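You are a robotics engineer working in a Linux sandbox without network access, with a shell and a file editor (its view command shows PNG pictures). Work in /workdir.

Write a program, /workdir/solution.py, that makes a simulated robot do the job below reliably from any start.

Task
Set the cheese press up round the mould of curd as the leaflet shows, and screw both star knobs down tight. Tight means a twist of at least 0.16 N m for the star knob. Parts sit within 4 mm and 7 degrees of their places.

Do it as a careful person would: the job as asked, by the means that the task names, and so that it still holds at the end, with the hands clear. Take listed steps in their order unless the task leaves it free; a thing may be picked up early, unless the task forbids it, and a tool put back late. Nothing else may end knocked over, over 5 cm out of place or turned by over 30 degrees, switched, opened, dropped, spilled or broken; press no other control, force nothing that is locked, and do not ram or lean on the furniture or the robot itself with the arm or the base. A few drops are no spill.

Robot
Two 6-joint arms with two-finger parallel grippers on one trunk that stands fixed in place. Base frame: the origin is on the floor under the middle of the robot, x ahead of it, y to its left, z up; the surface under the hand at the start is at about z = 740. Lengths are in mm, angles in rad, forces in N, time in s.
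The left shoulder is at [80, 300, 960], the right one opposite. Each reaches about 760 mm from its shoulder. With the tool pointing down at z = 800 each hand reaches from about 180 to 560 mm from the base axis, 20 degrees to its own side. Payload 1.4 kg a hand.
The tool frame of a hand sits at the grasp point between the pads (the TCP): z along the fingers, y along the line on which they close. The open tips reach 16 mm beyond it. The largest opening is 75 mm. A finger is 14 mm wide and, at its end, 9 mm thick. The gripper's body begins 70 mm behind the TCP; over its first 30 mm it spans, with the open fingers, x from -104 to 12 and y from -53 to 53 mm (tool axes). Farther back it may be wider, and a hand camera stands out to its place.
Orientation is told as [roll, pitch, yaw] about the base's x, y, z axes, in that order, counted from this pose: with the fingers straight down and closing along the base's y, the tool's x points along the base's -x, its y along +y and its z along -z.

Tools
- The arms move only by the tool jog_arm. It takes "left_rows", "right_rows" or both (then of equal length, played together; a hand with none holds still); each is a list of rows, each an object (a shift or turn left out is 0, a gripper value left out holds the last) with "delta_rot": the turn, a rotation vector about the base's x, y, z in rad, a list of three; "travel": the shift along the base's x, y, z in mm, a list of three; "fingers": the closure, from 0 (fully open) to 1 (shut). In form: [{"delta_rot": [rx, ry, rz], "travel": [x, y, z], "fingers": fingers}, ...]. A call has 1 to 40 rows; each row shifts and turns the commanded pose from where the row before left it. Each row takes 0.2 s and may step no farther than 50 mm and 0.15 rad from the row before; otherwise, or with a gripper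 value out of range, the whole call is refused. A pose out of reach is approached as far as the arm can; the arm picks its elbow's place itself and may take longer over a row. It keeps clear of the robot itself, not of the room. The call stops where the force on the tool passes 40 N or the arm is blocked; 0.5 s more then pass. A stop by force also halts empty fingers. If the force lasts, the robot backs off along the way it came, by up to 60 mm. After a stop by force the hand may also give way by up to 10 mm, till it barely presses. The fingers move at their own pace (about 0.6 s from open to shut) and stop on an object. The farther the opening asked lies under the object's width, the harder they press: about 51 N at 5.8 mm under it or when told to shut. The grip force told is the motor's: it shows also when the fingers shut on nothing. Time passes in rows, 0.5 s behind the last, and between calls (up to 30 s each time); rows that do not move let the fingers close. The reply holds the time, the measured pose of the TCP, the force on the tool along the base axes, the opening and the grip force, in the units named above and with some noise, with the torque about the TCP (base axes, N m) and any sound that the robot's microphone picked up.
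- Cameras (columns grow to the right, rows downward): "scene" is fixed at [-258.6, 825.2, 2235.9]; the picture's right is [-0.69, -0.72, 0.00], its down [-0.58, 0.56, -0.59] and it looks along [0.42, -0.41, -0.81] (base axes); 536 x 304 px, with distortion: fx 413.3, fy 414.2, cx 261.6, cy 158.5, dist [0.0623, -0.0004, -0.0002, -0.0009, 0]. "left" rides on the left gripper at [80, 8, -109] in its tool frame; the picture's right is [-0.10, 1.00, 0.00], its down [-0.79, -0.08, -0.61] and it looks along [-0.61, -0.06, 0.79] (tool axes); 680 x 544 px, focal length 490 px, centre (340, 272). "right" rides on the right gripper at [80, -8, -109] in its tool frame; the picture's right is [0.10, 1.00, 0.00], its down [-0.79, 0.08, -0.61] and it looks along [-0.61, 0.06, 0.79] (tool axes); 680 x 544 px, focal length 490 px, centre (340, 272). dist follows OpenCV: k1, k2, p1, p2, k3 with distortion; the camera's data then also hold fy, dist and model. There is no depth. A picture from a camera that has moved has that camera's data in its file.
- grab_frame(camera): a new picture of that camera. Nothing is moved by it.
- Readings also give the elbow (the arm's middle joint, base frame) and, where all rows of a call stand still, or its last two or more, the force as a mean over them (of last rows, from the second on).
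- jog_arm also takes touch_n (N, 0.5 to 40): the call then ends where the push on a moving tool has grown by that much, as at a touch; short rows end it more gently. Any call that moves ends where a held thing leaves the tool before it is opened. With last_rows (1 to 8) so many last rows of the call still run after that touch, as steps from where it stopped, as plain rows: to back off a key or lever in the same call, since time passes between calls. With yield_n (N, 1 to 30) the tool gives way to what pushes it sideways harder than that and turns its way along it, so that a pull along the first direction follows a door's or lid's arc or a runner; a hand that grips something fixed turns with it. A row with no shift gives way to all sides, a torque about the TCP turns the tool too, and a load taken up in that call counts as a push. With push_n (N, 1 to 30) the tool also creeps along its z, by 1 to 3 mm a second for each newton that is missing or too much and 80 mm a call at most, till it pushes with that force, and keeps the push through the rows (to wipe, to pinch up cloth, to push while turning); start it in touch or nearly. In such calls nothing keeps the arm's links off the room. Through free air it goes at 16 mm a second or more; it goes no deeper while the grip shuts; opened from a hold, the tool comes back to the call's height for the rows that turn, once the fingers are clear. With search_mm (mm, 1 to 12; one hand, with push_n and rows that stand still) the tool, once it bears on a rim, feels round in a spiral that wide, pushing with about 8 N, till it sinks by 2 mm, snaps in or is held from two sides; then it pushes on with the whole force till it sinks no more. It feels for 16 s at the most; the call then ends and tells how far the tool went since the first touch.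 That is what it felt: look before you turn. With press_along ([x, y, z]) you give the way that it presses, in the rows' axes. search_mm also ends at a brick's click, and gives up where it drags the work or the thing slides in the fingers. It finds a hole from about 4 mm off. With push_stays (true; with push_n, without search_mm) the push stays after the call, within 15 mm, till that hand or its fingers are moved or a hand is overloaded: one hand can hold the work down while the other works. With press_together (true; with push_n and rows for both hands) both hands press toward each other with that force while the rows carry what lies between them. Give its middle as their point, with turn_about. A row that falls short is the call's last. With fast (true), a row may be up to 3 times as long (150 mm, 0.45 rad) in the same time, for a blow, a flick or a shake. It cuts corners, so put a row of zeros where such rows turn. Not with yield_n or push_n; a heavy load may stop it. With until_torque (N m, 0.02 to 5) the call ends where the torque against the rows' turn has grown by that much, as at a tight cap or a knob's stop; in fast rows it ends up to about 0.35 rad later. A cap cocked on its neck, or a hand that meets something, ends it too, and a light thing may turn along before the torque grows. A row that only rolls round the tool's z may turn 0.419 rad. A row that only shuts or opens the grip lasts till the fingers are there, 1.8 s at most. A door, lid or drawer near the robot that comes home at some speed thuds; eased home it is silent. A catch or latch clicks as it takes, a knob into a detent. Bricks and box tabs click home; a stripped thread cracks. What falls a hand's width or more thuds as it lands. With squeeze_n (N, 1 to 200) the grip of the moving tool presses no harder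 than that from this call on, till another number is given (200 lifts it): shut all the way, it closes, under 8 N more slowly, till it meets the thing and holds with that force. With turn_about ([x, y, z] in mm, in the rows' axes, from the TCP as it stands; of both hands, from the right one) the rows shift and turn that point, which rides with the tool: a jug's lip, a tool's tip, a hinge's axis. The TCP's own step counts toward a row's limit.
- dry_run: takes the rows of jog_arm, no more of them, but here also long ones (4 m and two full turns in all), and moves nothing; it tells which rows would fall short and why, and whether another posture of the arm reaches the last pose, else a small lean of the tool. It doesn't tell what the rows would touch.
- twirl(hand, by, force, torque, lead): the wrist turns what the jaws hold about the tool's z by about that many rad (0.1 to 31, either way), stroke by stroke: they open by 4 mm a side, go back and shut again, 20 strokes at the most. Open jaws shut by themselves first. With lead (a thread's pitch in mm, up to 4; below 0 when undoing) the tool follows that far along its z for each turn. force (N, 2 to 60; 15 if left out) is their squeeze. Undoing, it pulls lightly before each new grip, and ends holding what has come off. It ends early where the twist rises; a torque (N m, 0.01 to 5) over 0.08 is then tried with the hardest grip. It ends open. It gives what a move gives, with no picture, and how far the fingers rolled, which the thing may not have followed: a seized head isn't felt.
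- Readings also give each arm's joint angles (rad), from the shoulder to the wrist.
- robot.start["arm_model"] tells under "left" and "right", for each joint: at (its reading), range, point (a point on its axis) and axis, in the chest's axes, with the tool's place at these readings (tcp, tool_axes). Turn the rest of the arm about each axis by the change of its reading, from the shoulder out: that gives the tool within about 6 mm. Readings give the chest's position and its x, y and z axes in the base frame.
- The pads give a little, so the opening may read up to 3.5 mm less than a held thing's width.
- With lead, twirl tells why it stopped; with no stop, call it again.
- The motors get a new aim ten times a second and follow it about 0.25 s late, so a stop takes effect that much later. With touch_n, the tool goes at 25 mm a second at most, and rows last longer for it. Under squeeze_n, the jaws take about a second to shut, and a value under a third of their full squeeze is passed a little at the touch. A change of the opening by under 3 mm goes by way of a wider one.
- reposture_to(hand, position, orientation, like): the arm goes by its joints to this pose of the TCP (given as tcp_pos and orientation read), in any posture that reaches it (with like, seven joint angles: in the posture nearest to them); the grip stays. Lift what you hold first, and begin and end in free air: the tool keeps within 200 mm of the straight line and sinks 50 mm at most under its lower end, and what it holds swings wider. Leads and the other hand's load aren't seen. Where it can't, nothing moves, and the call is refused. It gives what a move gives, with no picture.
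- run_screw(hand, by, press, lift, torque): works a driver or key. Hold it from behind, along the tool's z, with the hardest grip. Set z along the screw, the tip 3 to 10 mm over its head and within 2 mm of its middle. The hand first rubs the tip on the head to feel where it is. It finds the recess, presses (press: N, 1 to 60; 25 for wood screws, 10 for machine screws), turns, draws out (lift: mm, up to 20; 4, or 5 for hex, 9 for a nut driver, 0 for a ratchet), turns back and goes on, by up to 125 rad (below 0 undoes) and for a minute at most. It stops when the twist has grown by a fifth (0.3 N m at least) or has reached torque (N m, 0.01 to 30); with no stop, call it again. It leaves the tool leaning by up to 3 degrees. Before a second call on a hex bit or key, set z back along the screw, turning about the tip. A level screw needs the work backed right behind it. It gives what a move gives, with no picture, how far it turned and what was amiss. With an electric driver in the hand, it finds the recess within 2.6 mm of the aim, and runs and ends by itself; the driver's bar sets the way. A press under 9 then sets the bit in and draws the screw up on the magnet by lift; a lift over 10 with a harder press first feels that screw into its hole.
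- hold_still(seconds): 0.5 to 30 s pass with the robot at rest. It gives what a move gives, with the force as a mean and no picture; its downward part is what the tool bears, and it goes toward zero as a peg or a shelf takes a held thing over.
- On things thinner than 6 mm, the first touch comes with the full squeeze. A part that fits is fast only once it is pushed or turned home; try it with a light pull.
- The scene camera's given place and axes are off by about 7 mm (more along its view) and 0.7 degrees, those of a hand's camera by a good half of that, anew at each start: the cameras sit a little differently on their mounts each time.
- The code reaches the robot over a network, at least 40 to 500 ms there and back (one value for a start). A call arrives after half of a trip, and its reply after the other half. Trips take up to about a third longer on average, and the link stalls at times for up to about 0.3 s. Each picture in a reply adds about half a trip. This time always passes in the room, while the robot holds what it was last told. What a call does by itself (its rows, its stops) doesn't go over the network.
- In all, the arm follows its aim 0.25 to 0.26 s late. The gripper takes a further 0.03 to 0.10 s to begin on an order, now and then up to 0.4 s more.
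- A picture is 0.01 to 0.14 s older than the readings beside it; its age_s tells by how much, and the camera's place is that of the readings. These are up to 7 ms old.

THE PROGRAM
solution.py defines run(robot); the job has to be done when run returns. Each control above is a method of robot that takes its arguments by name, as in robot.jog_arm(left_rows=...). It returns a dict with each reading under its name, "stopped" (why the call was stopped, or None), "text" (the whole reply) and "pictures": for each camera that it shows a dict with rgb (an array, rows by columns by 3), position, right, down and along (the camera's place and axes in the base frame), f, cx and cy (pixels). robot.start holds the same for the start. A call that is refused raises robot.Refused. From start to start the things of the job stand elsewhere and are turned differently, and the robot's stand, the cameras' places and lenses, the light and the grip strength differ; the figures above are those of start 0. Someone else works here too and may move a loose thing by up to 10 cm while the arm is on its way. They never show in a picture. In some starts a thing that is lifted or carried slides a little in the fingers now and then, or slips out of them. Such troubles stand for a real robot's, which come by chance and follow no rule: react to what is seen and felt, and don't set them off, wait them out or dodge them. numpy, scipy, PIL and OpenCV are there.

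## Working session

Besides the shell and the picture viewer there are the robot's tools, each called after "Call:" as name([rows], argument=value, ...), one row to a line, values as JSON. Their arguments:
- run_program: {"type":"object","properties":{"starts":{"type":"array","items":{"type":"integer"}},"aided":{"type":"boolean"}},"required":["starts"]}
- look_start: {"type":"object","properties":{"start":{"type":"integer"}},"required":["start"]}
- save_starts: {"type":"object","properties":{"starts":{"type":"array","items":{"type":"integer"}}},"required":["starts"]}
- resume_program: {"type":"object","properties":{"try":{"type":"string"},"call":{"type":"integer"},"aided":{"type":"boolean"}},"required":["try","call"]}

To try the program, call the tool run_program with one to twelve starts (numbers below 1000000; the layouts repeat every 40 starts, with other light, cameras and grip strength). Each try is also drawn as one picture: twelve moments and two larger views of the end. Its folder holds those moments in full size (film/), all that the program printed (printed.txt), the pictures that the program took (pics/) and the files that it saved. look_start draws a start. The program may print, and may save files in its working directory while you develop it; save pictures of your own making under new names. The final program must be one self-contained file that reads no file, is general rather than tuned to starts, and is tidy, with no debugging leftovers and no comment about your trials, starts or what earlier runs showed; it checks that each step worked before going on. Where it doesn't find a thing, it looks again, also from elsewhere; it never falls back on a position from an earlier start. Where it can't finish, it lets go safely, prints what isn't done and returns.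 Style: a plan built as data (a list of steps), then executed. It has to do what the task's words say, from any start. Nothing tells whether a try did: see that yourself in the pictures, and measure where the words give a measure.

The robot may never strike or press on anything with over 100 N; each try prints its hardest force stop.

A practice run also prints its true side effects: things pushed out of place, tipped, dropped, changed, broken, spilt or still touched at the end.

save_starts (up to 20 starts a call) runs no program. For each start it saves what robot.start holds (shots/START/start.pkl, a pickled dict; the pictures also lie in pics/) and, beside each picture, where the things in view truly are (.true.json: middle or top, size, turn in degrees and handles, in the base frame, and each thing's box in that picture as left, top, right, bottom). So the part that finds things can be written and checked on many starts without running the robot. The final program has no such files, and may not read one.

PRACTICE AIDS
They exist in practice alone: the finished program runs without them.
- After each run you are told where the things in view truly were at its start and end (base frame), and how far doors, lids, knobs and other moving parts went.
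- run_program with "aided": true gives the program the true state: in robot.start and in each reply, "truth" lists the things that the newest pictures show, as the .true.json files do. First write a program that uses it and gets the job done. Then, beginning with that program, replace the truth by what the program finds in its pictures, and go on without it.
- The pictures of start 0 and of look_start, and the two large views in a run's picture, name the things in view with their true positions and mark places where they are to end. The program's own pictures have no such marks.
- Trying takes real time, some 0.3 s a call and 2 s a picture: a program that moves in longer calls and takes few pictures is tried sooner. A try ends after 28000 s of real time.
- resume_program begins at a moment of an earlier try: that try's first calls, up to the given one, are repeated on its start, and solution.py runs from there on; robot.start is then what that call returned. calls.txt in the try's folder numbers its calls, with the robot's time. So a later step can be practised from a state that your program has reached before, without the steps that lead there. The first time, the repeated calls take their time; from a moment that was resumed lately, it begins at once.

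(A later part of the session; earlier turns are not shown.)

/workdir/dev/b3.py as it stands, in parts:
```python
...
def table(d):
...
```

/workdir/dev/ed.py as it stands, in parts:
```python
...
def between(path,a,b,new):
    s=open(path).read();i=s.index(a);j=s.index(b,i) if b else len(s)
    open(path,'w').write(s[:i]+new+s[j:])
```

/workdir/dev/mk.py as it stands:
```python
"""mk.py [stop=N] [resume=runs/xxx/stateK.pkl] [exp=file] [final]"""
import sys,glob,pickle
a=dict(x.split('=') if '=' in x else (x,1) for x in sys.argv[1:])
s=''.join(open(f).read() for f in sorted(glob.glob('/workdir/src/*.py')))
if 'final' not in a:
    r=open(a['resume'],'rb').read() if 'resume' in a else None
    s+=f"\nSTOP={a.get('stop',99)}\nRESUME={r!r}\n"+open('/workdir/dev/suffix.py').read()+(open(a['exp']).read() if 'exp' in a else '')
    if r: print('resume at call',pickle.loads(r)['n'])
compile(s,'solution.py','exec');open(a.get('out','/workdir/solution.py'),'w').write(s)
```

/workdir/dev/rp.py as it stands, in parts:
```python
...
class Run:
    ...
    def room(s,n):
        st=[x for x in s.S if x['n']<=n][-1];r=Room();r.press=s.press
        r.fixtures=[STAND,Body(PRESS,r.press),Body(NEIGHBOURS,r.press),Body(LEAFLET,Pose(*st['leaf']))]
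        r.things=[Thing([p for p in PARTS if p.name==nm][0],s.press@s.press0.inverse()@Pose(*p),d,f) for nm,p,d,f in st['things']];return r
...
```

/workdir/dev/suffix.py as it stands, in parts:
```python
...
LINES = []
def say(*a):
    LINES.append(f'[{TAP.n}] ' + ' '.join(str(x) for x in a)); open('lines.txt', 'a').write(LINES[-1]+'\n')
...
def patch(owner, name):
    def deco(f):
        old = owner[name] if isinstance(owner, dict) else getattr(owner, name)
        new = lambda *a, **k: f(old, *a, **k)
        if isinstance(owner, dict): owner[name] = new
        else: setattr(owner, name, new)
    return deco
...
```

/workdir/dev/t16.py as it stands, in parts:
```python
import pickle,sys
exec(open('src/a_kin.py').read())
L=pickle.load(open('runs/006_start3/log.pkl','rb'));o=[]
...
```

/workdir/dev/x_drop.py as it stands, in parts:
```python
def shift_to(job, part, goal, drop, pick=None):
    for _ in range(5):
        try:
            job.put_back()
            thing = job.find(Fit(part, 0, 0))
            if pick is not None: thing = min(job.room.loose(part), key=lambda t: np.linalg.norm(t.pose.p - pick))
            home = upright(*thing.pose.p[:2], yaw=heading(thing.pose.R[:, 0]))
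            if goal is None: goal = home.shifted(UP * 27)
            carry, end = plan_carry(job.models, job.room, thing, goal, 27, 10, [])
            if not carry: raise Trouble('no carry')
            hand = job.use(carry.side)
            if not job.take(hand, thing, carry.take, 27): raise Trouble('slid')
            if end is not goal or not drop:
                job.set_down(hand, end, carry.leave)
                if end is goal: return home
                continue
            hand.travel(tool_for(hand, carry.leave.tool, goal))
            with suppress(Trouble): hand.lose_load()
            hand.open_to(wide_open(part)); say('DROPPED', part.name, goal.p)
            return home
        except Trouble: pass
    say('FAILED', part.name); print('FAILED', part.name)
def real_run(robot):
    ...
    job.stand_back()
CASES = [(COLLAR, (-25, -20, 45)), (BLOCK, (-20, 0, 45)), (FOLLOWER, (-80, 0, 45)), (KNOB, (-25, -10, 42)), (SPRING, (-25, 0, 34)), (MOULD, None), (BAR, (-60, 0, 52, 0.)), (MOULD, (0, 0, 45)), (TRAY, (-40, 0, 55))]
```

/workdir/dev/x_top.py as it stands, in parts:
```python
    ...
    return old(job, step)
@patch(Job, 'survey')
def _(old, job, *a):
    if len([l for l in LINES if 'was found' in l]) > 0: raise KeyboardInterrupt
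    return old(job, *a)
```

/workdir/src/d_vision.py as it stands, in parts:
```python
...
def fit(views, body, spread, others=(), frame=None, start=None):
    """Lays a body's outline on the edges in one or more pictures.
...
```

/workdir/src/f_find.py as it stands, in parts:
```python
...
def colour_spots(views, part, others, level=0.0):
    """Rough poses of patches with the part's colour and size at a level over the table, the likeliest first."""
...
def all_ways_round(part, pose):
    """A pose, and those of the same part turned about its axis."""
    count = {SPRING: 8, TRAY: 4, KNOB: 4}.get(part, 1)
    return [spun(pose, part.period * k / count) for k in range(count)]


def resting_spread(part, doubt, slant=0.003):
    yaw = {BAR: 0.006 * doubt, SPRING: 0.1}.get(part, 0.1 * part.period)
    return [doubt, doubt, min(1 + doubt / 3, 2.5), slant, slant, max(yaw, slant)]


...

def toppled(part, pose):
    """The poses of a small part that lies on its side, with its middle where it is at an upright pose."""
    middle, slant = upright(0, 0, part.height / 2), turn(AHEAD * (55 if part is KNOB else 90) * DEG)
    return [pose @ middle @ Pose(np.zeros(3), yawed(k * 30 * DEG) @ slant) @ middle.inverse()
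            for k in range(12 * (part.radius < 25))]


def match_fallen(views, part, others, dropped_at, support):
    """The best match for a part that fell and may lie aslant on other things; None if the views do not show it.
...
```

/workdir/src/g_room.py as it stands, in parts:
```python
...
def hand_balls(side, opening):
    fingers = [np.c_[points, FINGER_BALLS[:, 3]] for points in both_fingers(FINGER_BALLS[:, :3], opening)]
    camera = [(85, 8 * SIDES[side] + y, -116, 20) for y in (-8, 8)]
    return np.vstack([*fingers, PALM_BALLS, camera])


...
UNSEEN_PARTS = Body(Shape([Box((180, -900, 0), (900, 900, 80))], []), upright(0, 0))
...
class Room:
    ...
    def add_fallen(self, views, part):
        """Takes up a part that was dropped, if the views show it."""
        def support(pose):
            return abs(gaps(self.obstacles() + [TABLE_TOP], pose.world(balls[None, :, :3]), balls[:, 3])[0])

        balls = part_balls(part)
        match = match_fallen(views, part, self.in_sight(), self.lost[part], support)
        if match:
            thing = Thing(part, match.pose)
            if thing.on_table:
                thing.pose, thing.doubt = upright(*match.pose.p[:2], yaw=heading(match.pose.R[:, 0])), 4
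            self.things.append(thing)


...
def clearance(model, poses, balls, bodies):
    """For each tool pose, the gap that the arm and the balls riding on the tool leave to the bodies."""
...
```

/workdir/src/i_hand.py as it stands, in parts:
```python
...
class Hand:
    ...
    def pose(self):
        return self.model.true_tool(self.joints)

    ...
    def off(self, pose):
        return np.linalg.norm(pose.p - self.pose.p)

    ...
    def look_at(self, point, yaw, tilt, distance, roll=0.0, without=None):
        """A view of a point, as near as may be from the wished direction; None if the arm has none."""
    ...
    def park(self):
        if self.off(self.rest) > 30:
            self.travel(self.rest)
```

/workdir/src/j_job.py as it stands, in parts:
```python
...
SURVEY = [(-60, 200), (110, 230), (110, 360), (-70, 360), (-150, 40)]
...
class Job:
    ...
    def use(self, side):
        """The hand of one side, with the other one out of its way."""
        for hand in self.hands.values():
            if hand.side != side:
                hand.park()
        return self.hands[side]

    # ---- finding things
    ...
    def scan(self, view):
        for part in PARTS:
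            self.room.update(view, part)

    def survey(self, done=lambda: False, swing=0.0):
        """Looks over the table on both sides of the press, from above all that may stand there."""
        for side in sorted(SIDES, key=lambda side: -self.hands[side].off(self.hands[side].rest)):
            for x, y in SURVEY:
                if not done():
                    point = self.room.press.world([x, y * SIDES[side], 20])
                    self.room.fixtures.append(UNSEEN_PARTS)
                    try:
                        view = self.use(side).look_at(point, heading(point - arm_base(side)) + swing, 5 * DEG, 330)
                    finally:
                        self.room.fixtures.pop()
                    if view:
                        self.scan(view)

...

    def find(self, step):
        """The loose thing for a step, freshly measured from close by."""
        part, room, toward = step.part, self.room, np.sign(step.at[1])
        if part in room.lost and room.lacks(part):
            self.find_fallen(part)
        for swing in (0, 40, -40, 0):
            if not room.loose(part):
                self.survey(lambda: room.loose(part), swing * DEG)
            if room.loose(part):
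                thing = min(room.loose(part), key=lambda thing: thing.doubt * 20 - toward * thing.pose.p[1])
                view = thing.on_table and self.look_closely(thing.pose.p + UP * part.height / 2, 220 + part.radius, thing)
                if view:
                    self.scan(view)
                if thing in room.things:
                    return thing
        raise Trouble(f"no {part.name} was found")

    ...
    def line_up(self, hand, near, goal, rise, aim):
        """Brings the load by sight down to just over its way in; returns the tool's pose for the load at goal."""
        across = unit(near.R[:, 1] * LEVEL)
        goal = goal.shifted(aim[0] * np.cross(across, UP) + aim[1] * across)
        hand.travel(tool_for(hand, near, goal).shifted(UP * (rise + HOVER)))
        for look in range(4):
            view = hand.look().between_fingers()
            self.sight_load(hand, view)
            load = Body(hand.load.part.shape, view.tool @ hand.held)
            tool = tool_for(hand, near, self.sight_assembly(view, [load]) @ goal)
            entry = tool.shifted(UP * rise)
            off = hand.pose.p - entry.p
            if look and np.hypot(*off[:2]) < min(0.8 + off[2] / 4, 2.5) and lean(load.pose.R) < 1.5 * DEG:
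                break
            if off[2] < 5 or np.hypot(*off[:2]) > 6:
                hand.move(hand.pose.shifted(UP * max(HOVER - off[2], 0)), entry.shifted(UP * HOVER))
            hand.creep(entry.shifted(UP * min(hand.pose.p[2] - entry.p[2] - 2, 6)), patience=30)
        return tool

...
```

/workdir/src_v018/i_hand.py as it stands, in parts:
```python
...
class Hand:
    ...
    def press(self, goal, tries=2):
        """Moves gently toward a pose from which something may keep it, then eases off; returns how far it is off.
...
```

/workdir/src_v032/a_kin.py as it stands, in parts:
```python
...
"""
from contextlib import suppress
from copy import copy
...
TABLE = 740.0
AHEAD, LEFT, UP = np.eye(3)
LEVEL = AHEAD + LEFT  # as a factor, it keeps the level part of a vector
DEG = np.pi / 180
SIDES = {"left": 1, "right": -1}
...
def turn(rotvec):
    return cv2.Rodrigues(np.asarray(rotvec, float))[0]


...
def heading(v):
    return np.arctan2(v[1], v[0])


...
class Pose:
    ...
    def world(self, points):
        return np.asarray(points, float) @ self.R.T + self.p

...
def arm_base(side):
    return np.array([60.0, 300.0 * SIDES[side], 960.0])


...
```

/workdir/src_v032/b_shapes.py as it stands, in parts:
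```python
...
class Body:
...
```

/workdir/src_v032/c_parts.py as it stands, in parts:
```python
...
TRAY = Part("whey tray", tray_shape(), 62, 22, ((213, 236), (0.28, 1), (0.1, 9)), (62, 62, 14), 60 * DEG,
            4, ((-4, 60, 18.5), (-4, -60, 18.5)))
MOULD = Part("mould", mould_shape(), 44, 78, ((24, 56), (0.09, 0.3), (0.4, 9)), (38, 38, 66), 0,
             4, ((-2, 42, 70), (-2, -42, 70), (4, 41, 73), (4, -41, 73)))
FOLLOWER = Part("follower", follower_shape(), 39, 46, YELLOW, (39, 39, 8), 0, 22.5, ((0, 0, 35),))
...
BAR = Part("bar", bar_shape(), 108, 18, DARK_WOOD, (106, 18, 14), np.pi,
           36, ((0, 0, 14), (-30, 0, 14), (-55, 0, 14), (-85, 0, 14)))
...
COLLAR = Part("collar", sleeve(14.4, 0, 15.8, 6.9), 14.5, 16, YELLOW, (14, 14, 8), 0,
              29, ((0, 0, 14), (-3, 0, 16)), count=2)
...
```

Call:
resume_program(try="030_start228", call=195)

```text
start 228: the program ran to its end; ended at 447 s after 51 calls; force stops 0; side effects: none; picture: runs/037_start228/film.png
truly, at the start (base frame, mm): whey tray middle [380.0, 213.0, 751.0], turned 116.0 degrees; curd mould middle [603.0, 147.0, 779.0], turned 175.0 degrees; press follower middle [612.0, 304.0, 763.0], turned 106.0 degrees; pusher block middle [408.0, 385.0, 761.0], turned 41.0 degrees; pressure bar middle [339.0, -18.0, 749.0], turned -87.0 degrees; press spring middle [405.0, -190.0, 756.0], turned -149.0 degrees; brass collar middle [316.0, -176.0, 748.0], turned -176.0 degrees; press spring middle [298.0, -240.0, 756.0], turned -15.0 degrees; brass collar middle [294.0, -375.0, 748.0], turned -114.0 degrees; star knob middle [435.0, -329.0, 754.0], turned 92.0 degrees; star knob middle [493.0, -224.0, 754.0], turned -102.0 degrees; press leaflet middle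 [644.0, -155.0, 873.0], turned -90.0 degrees; cream spout middle [327.0, -570.0, 757.0], turned 100.0 degrees; linen tray middle [288.0, 652.0, 758.0], turned -90.0 degrees; tap block middle [393.0, -705.0, 754.0], turned 90.0 degrees; separator leaflet middle [597.0, -680.0, 873.0], turned -90.0 degrees
truly, at the end (base frame, mm): whey tray middle [453.0, -6.0, 773.0], turned 107.0 degrees; curd mould middle [453.0, -6.0, 806.0], turned 147.0 degrees; press follower middle [454.0, -6.0, 842.0], turned 76.0 degrees; pusher block middle [455.0, -7.0, 852.0], turned -39.0 degrees; pressure bar middle [454.0, -5.0, 882.0], turned -90.0 degrees; press spring middle [405.0, -183.0, 750.0], turned -119.0 degrees; brass collar middle [316.0, -176.0, 748.0], turned -176.0 degrees; press spring middle [452.0, 83.0, 907.0], turned 9.0 degrees; brass collar middle [294.0, -375.0, 748.0], turned -114.0 degrees; star knob middle [435.0, -329.0, 754.0], turned 92.0 degrees; star knob middle [493.0, -224.0, 754.0], turned -102.0 degrees; cream spout middle [327.0, -570.0, 757.0], turned 100.0 degrees; press leaflet middle [644.0, -155.0, 873.0], turned -90.0 degrees; tap plug middle [393.0, -705.0, 799.0], turned 90.0 degrees; skim milk spout middle [163.0, -625.0, 757.0], turned 82.0 degrees; tap block middle [393.0, -705.0, 754.0], turned 90.0 degrees
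While trying to fit the spring on the left rod: no hand can bring the spring to its place.
While trying to fit the spring on the left rod: no hand can bring the spring to its place.
While trying to fit the spring on the right rod: no hand can bring the spring to its place.
While trying to fit the spring on the right rod: no hand can bring the spring to its place.
While trying to fit the spring on the right rod: no hand can bring the spring to its place.
While trying to fit the spring on the right rod: no hand can bring the spring to its place.
While trying to fit the spring on the right rod: no hand can bring the spring to its place.
While trying to fit the spring on the right rod: no hand can bring the spring to its place.
While trying to fit the spring on the right rod: no hand can bring the spring to its place.
While trying to fit the spring on the right rod: no hand can bring the spring to its place.
mbda *a, **k: f(old, *a, **k)
                          ~^^^^^^^^^^^^^^
  File "solution.py", line 2116, in _
    return old(s, step)
  File "solution.py", line 1958, in do
    raise Trouble(f"it was not possible to {step}")
<run_path>.Trouble: it was not possible to fit the spring on the right rod

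calls 246 cpu 54 troubles 12
```

```bash
cd /workdir; export OMP_NUM_THREADS=1; cat > /tmp/e.py <<'EOF'
from dev.ed import sub, between
between('src/f_find.py','def toppled',None,'''def match_fallen(views, part, others, dropped_at, rests):
    """The best match for a part that fell and may lie aslant on other things; None if the views do not show it.

    rests tells whether the part could rest at a pose.
    """
    def fitted(pose):
        return fit(views, Body(part.shape, pose), [8, 8, 8, 0.1, 0.1, 0.1], others)

    def best_of(matches):
        return sorted(matches, key=lambda match: 0.3 * (not rests(match.pose)) - match.score)[:3]

    spots = [spot for level in np.arange(0, dropped_at[2] - TABLE + 6, 6)
             for spot in colour_spots(views, part, others, level)[:3]
             if np.linalg.norm((spot.p - dropped_at) * LEVEL) < 150]
    matches = best_of(fitted(pose) for spot in spots for pose in all_ways_round(part, spot)[::2])
    chance, spread = np.random.default_rng(0), [4, 4, 4, 0.1, 0.1, resting_spread(part, 4)[5]]
    for size in (1, 1, 0.7, 0.4):
        nudges = [Pose(nudge[:3], turn(nudge[3:])) for nudge in chance.normal(size=(8, 6)) * size * spread]
        matches = best_of(matches + [fitted(match.pose @ nudge) for match in matches for nudge in nudges])
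    return next((match for match in matches if match.score > 0.55 and rests(match.pose)), None)
''')
sub('src/f_find.py',("slant, slant, max(yaw, slant)]","slant, slant, yaw]"))
sub('src/g_room.py',("def support(pose):","def rests(pose):"),("balls[:, 3])[0])\n","balls[:, 3])[0]) < 7\n"),("self.lost[part], support)","self.lost[part], rests)"))
between('src/j_job.py','    def survey(self','    def find(self','''    @contextmanager
    def keeping_high(self):
        """Keeps the hands above all parts that may stand unseen on the table."""
        self.room.fixtures.append(UNSEEN_PARTS)
        try:
            yield
        finally:
            self.room.fixtures.remove(UNSEEN_PARTS)

    def survey(self, done=lambda: False, swing=0.0):
        """Looks over the table on both sides of the press."""
        for side in sorted(SIDES, key=lambda side: -self.hands[side].off(self.hands[side].rest)):
            for x, y in SURVEY:
                if not done():
                    point = self.room.press.world([x, y * SIDES[side], 20])
                    with self.keeping_high():
                        view = self.use(side).look_at(point, heading(point - arm_base(side)) + swing, 5 * DEG, 330)
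                    if view:
                        self.scan(view)

    def view_of(self, point, distance, swing=0, tilt=5, without=None):
        """A view of a point from the nearer hand; None if it has none."""
        hand = self.use("left" if point[1] + 0.3 * self.room.press.p[1] > 0 else "right")
        yaw = heading(point - arm_base(hand.side)) + swing * DEG
        return hand.look_at(point, yaw, tilt * DEG, distance, without=without)

    def look_closely(self, thing):
        view = self.view_of(thing.pose.p + UP * thing.part.height / 2, 220 + thing.part.radius, without=thing)
        if view:
            self.scan(view)

    def find_fallen(self, part):
        """Looks from three sides for a part that was dropped."""
        below = self.room.lost[part] * LEVEL + UP * (TABLE + 40)
        with self.keeping_high():
            views = list(filter(None, [self.view_of(below, 320, *how) for how in ((-40, 15), (0, -10), (40, 15))]))
        if len(views) > 1:
            self.room.add_fallen(views, part)

''')
sub('src/j_job.py',('''                view = thing.on_table and self.look_closely(thing.pose.p + UP * part.height / 2, 220 + part.radius, thing)
                if view:
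                    self.scan(view)
''','''                if thing.on_table:
                    self.look_closely(thing)
'''),("self.room.fixtures.remove(UNSEEN_PARTS)","self.room.fixtures.pop()"))
sub('src/a_kin.py',("from contextlib import suppress","from contextlib import contextmanager, suppress"))
EOF
PYTHONPATH=. python /tmp/e.py; awk 'length>120{print FILENAME":"FNR": "length}' src/*.py; cd dev; python fal.py 035_start258 035_start267; cd ..; diff <(cat src_v032/*.py) <(cat src/*.py) | grep '^[<>]' | wc -l
```

```text
258 63 collar 6s [527.6 -73.1 761.4] y-0.0 l2.5 0.83
258 104 pusher block 9s [532.5 -54.7 763.3] y-0.0 l0.2 0.77
258 313 follower 11s [462.2 -51.1 762.7] y-0.0 l3.4 0.68
258 354 star knob 12s None
258 447 spring 10s [522.3 -50.5 762.1] y89.1 l1.1 0.95
258 489 mould 9s None
258 542 bar 19s [476.1 -40.  762.2] y4.4 l10.7 0.77
258 636 mould 13s None
258 1070 whey tray 16s [501.6 -43.  778.3] y51.8 l35.7 0.78
267 66 collar 7s [472.5  28.8 765.4] y-0.0 l0.7 0.92
267 105 pusher block 8s [482.2  47.8 763.5] y-0.0 l0.3 0.90
267 154 follower 10s [406.3  47.3 755.2] y-0.2 l20.7 0.78
267 203 star knob 11s [473.5  35.3 765. ] y25.6 l1.5 0.85
267 245 spring 11s [475.4  47.1 765.5] y-168.5 l0.5 0.96
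267 288 mould 11s [517.4 245.2 741.4] y0.0 l0.2 0.67
267 339 bar 22s [434.7  49.7 765.6] y2.2 l0.2 0.83
267 382 mould 13s [497.4  50.2 765.1] y-0.0 l0.1 0.79
141
```

```bash
cd /workdir; export OMP_NUM_THREADS=1; cat > /tmp/e.py <<'EOF'
from dev.ed import sub, between
sub('src/j_job.py',('''        self.room.fixtures.append(UNSEEN_PARTS)
''','''        for hand in self.hands.values():
            if clearance(hand.model, [hand.pose], hand_balls(hand.side, hand.opening), [UNSEEN_PARTS])[0] < 5:
                hand.park()
        self.room.fixtures.append(UNSEEN_PARTS)
'''))
sub('dev/x_drop.py',("CASES = [","CASES = [(FOLLOWER, (-80, 0, 45)), (COLLAR, None), (BAR, (-100, 0, 52, 0.)), (MOULD, (0, 0, 45)), (TRAY, (-30, 0, 50))] or ["),
("    say('FAILED', part.name); print('FAILED', part.name)","    say('FAILED', part.name); print('FAILED', part.name); raise KeyboardInterrupt"),("range(5)","range(4)"))
open('dev/x_drop.py','a').write('''@patch(Job, 'survey')
def _(old, job, *a):
    if len([l for l in LINES if 'was found' in l]) > 0: raise KeyboardInterrupt
    return old(job, *a)
''')
EOF
PYTHONPATH=. python /tmp/e.py; python dev/mk.py exp=dev/x_drop.py
```

```text
(no output)
```

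Call:
run_program(starts=[258,267])

```text
start 258: the program ran to its end; ended at 642 s after 258 calls; force stops 0; side effects: none; picture: runs/038_start258/film.png
truly, at the start (base frame, mm): whey tray middle [544.0, 152.0, 751.0], turned -172.0 degrees; curd mould middle [736.0, 124.0, 779.0], turned -52.0 degrees; press follower middle [527.0, 313.0, 763.0], turned 141.0 degrees; pusher block middle [766.0, 245.0, 761.0], turned -125.0 degrees; pressure bar middle [426.0, -39.0, 749.0], turned -94.0 degrees; press spring middle [429.0, -181.0, 756.0], turned 64.0 degrees; brass collar middle [447.0, -255.0, 748.0], turned -141.0 degrees; press spring middle [493.0, -342.0, 756.0], turned 81.0 degrees; brass collar middle [573.0, -371.0, 748.0], turned 9.0 degrees; star knob middle [586.0, -213.0, 754.0], turned 116.0 degrees; star knob middle [513.0, -269.0, 754.0], turned -3.0 degrees; linen tray middle [388.0, 602.0, 758.0], turned -90.0 degrees; press leaflet middle [743.0, -188.0, 873.0], turned -93.0 degrees; cream spout middle [427.0, -620.0, 757.0], turned 100.0 degrees; skim milk spout middle [263.0, -675.0, 757.0], turned 82.0 degrees
truly, at the end (base frame, mm): whey tray middle [546.0, 151.0, 751.0], turned -126.0 degrees; curd mould middle [737.0, 122.0, 779.0], turned -19.0 degrees; press follower middle [527.0, 311.0, 763.0], turned 142.0 degrees; pusher block middle [766.0, 245.0, 761.0], turned -125.0 degrees; pressure bar middle [423.0, -41.0, 749.0], turned -94.0 degrees; press spring middle [429.0, -181.0, 756.0], turned 64.0 degrees; brass collar middle [448.0, -253.0, 748.0], turned -141.0 degrees; press spring middle [493.0, -342.0, 756.0], turned 81.0 degrees; brass collar middle [573.0, -371.0, 748.0], turned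 9.0 degrees; star knob middle [586.0, -213.0, 754.0], turned 116.0 degrees; star knob middle [513.0, -269.0, 754.0], turned -3.0 degrees; linen tray middle [388.0, 602.0, 758.0], turned -90.0 degrees; cream spout middle [427.0, -620.0, 757.0], turned 100.0 degrees; skim milk spout middle [263.0, -675.0, 757.0], turned 82.0 degrees; tap plug middle [493.0, -755.0, 799.0], turned 90.0 degrees
calls 258 cpu 196 troubles 5

start 267: the program ran to its end; ended at 535 s after 263 calls; force stops 0; side effects: none; picture: runs/038_start267/film.png
truly, at the start (base frame, mm): whey tray middle [390.0, 384.0, 751.0], turned -84.0 degrees; curd mould middle [529.0, 241.0, 779.0], turned 107.0 degrees; press follower middle [532.0, 399.0, 763.0], turned -170.0 degrees; pusher block middle [657.0, 354.0, 761.0], turned 123.0 degrees; pressure bar middle [348.0, 68.0, 749.0], turned -88.0 degrees; press spring middle [531.0, -154.0, 756.0], turned 40.0 degrees; brass collar middle [393.0, -285.0, 748.0], turned 26.0 degrees; press spring middle [371.0, -205.0, 756.0], turned -159.0 degrees; brass collar middle [473.0, -315.0, 748.0], turned 61.0 degrees; star knob middle [540.0, -89.0, 754.0], turned -46.0 degrees; star knob middle [372.0, -97.0, 754.0], turned -41.0 degrees; cream spout middle [377.0, -520.0, 757.0], turned 100.0 degrees; press leaflet middle [699.0, -54.0, 873.0], turned -90.0 degrees; separator leaflet middle [647.0, -630.0, 873.0], turned -90.0 degrees; linen tray middle [338.0, 702.0, 758.0], turned -90.0 degrees
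truly, at the end (base frame, mm): whey tray middle [389.0, 384.0, 751.0], turned -87.0 degrees; curd mould middle [530.0, 244.0, 779.0], turned 100.0 degrees; press follower middle [532.0, 398.0, 763.0], turned -158.0 degrees; pusher block middle [657.0, 354.0, 761.0], turned 123.0 degrees; pressure bar middle [345.0, 72.0, 749.0], turned -89.0 degrees; press spring middle [531.0, -154.0, 756.0], turned 40.0 degrees; brass collar middle [394.0, -283.0, 748.0], turned 26.0 degrees; press spring middle [371.0, -205.0, 756.0], turned -159.0 degrees; brass collar middle [473.0, -315.0, 748.0], turned 61.0 degrees; star knob middle [540.0, -89.0, 754.0], turned -46.0 degrees; star knob middle [372.0, -97.0, 754.0], turned -41.0 degrees; cream spout middle [377.0, -520.0, 757.0], turned 100.0 degrees; tap block middle [443.0, -655.0, 754.0], turned 90.0 degrees; linen tray middle [338.0, 702.0, 758.0], turned -90.0 degrees; separator leaflet middle [647.0, -630.0, 873.0], turned -90.0 degrees
calls 263 cpu 191 troubles 5
```

```bash
cd /workdir; export OMP_NUM_THREADS=1; python dev/mk.py final; cp solution.py dev/final_v039.py; rm -rf src_v039; cp -r src src_v039; awk 'length>120' solution.py | wc -l; tail -15 solution.py
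```

```text
0
                    self.let_go(hand, UP * BACK_OFF, (hand.pose @ hand.held).p[2])
                hand.park()


def run(robot):
    job, done = Job(robot), 0
    try:
        job.get_bearings()
        job.survey()
        for step in PLAN:
            job.do(step)
            done += 1
    except Exception as trouble:  # whatever went wrong, the hands have to let go safely
        print(f"Giving up: {trouble}. Not done: {'; '.join(map(str, PLAN[done:]))}.")
    job.stand_back()
```

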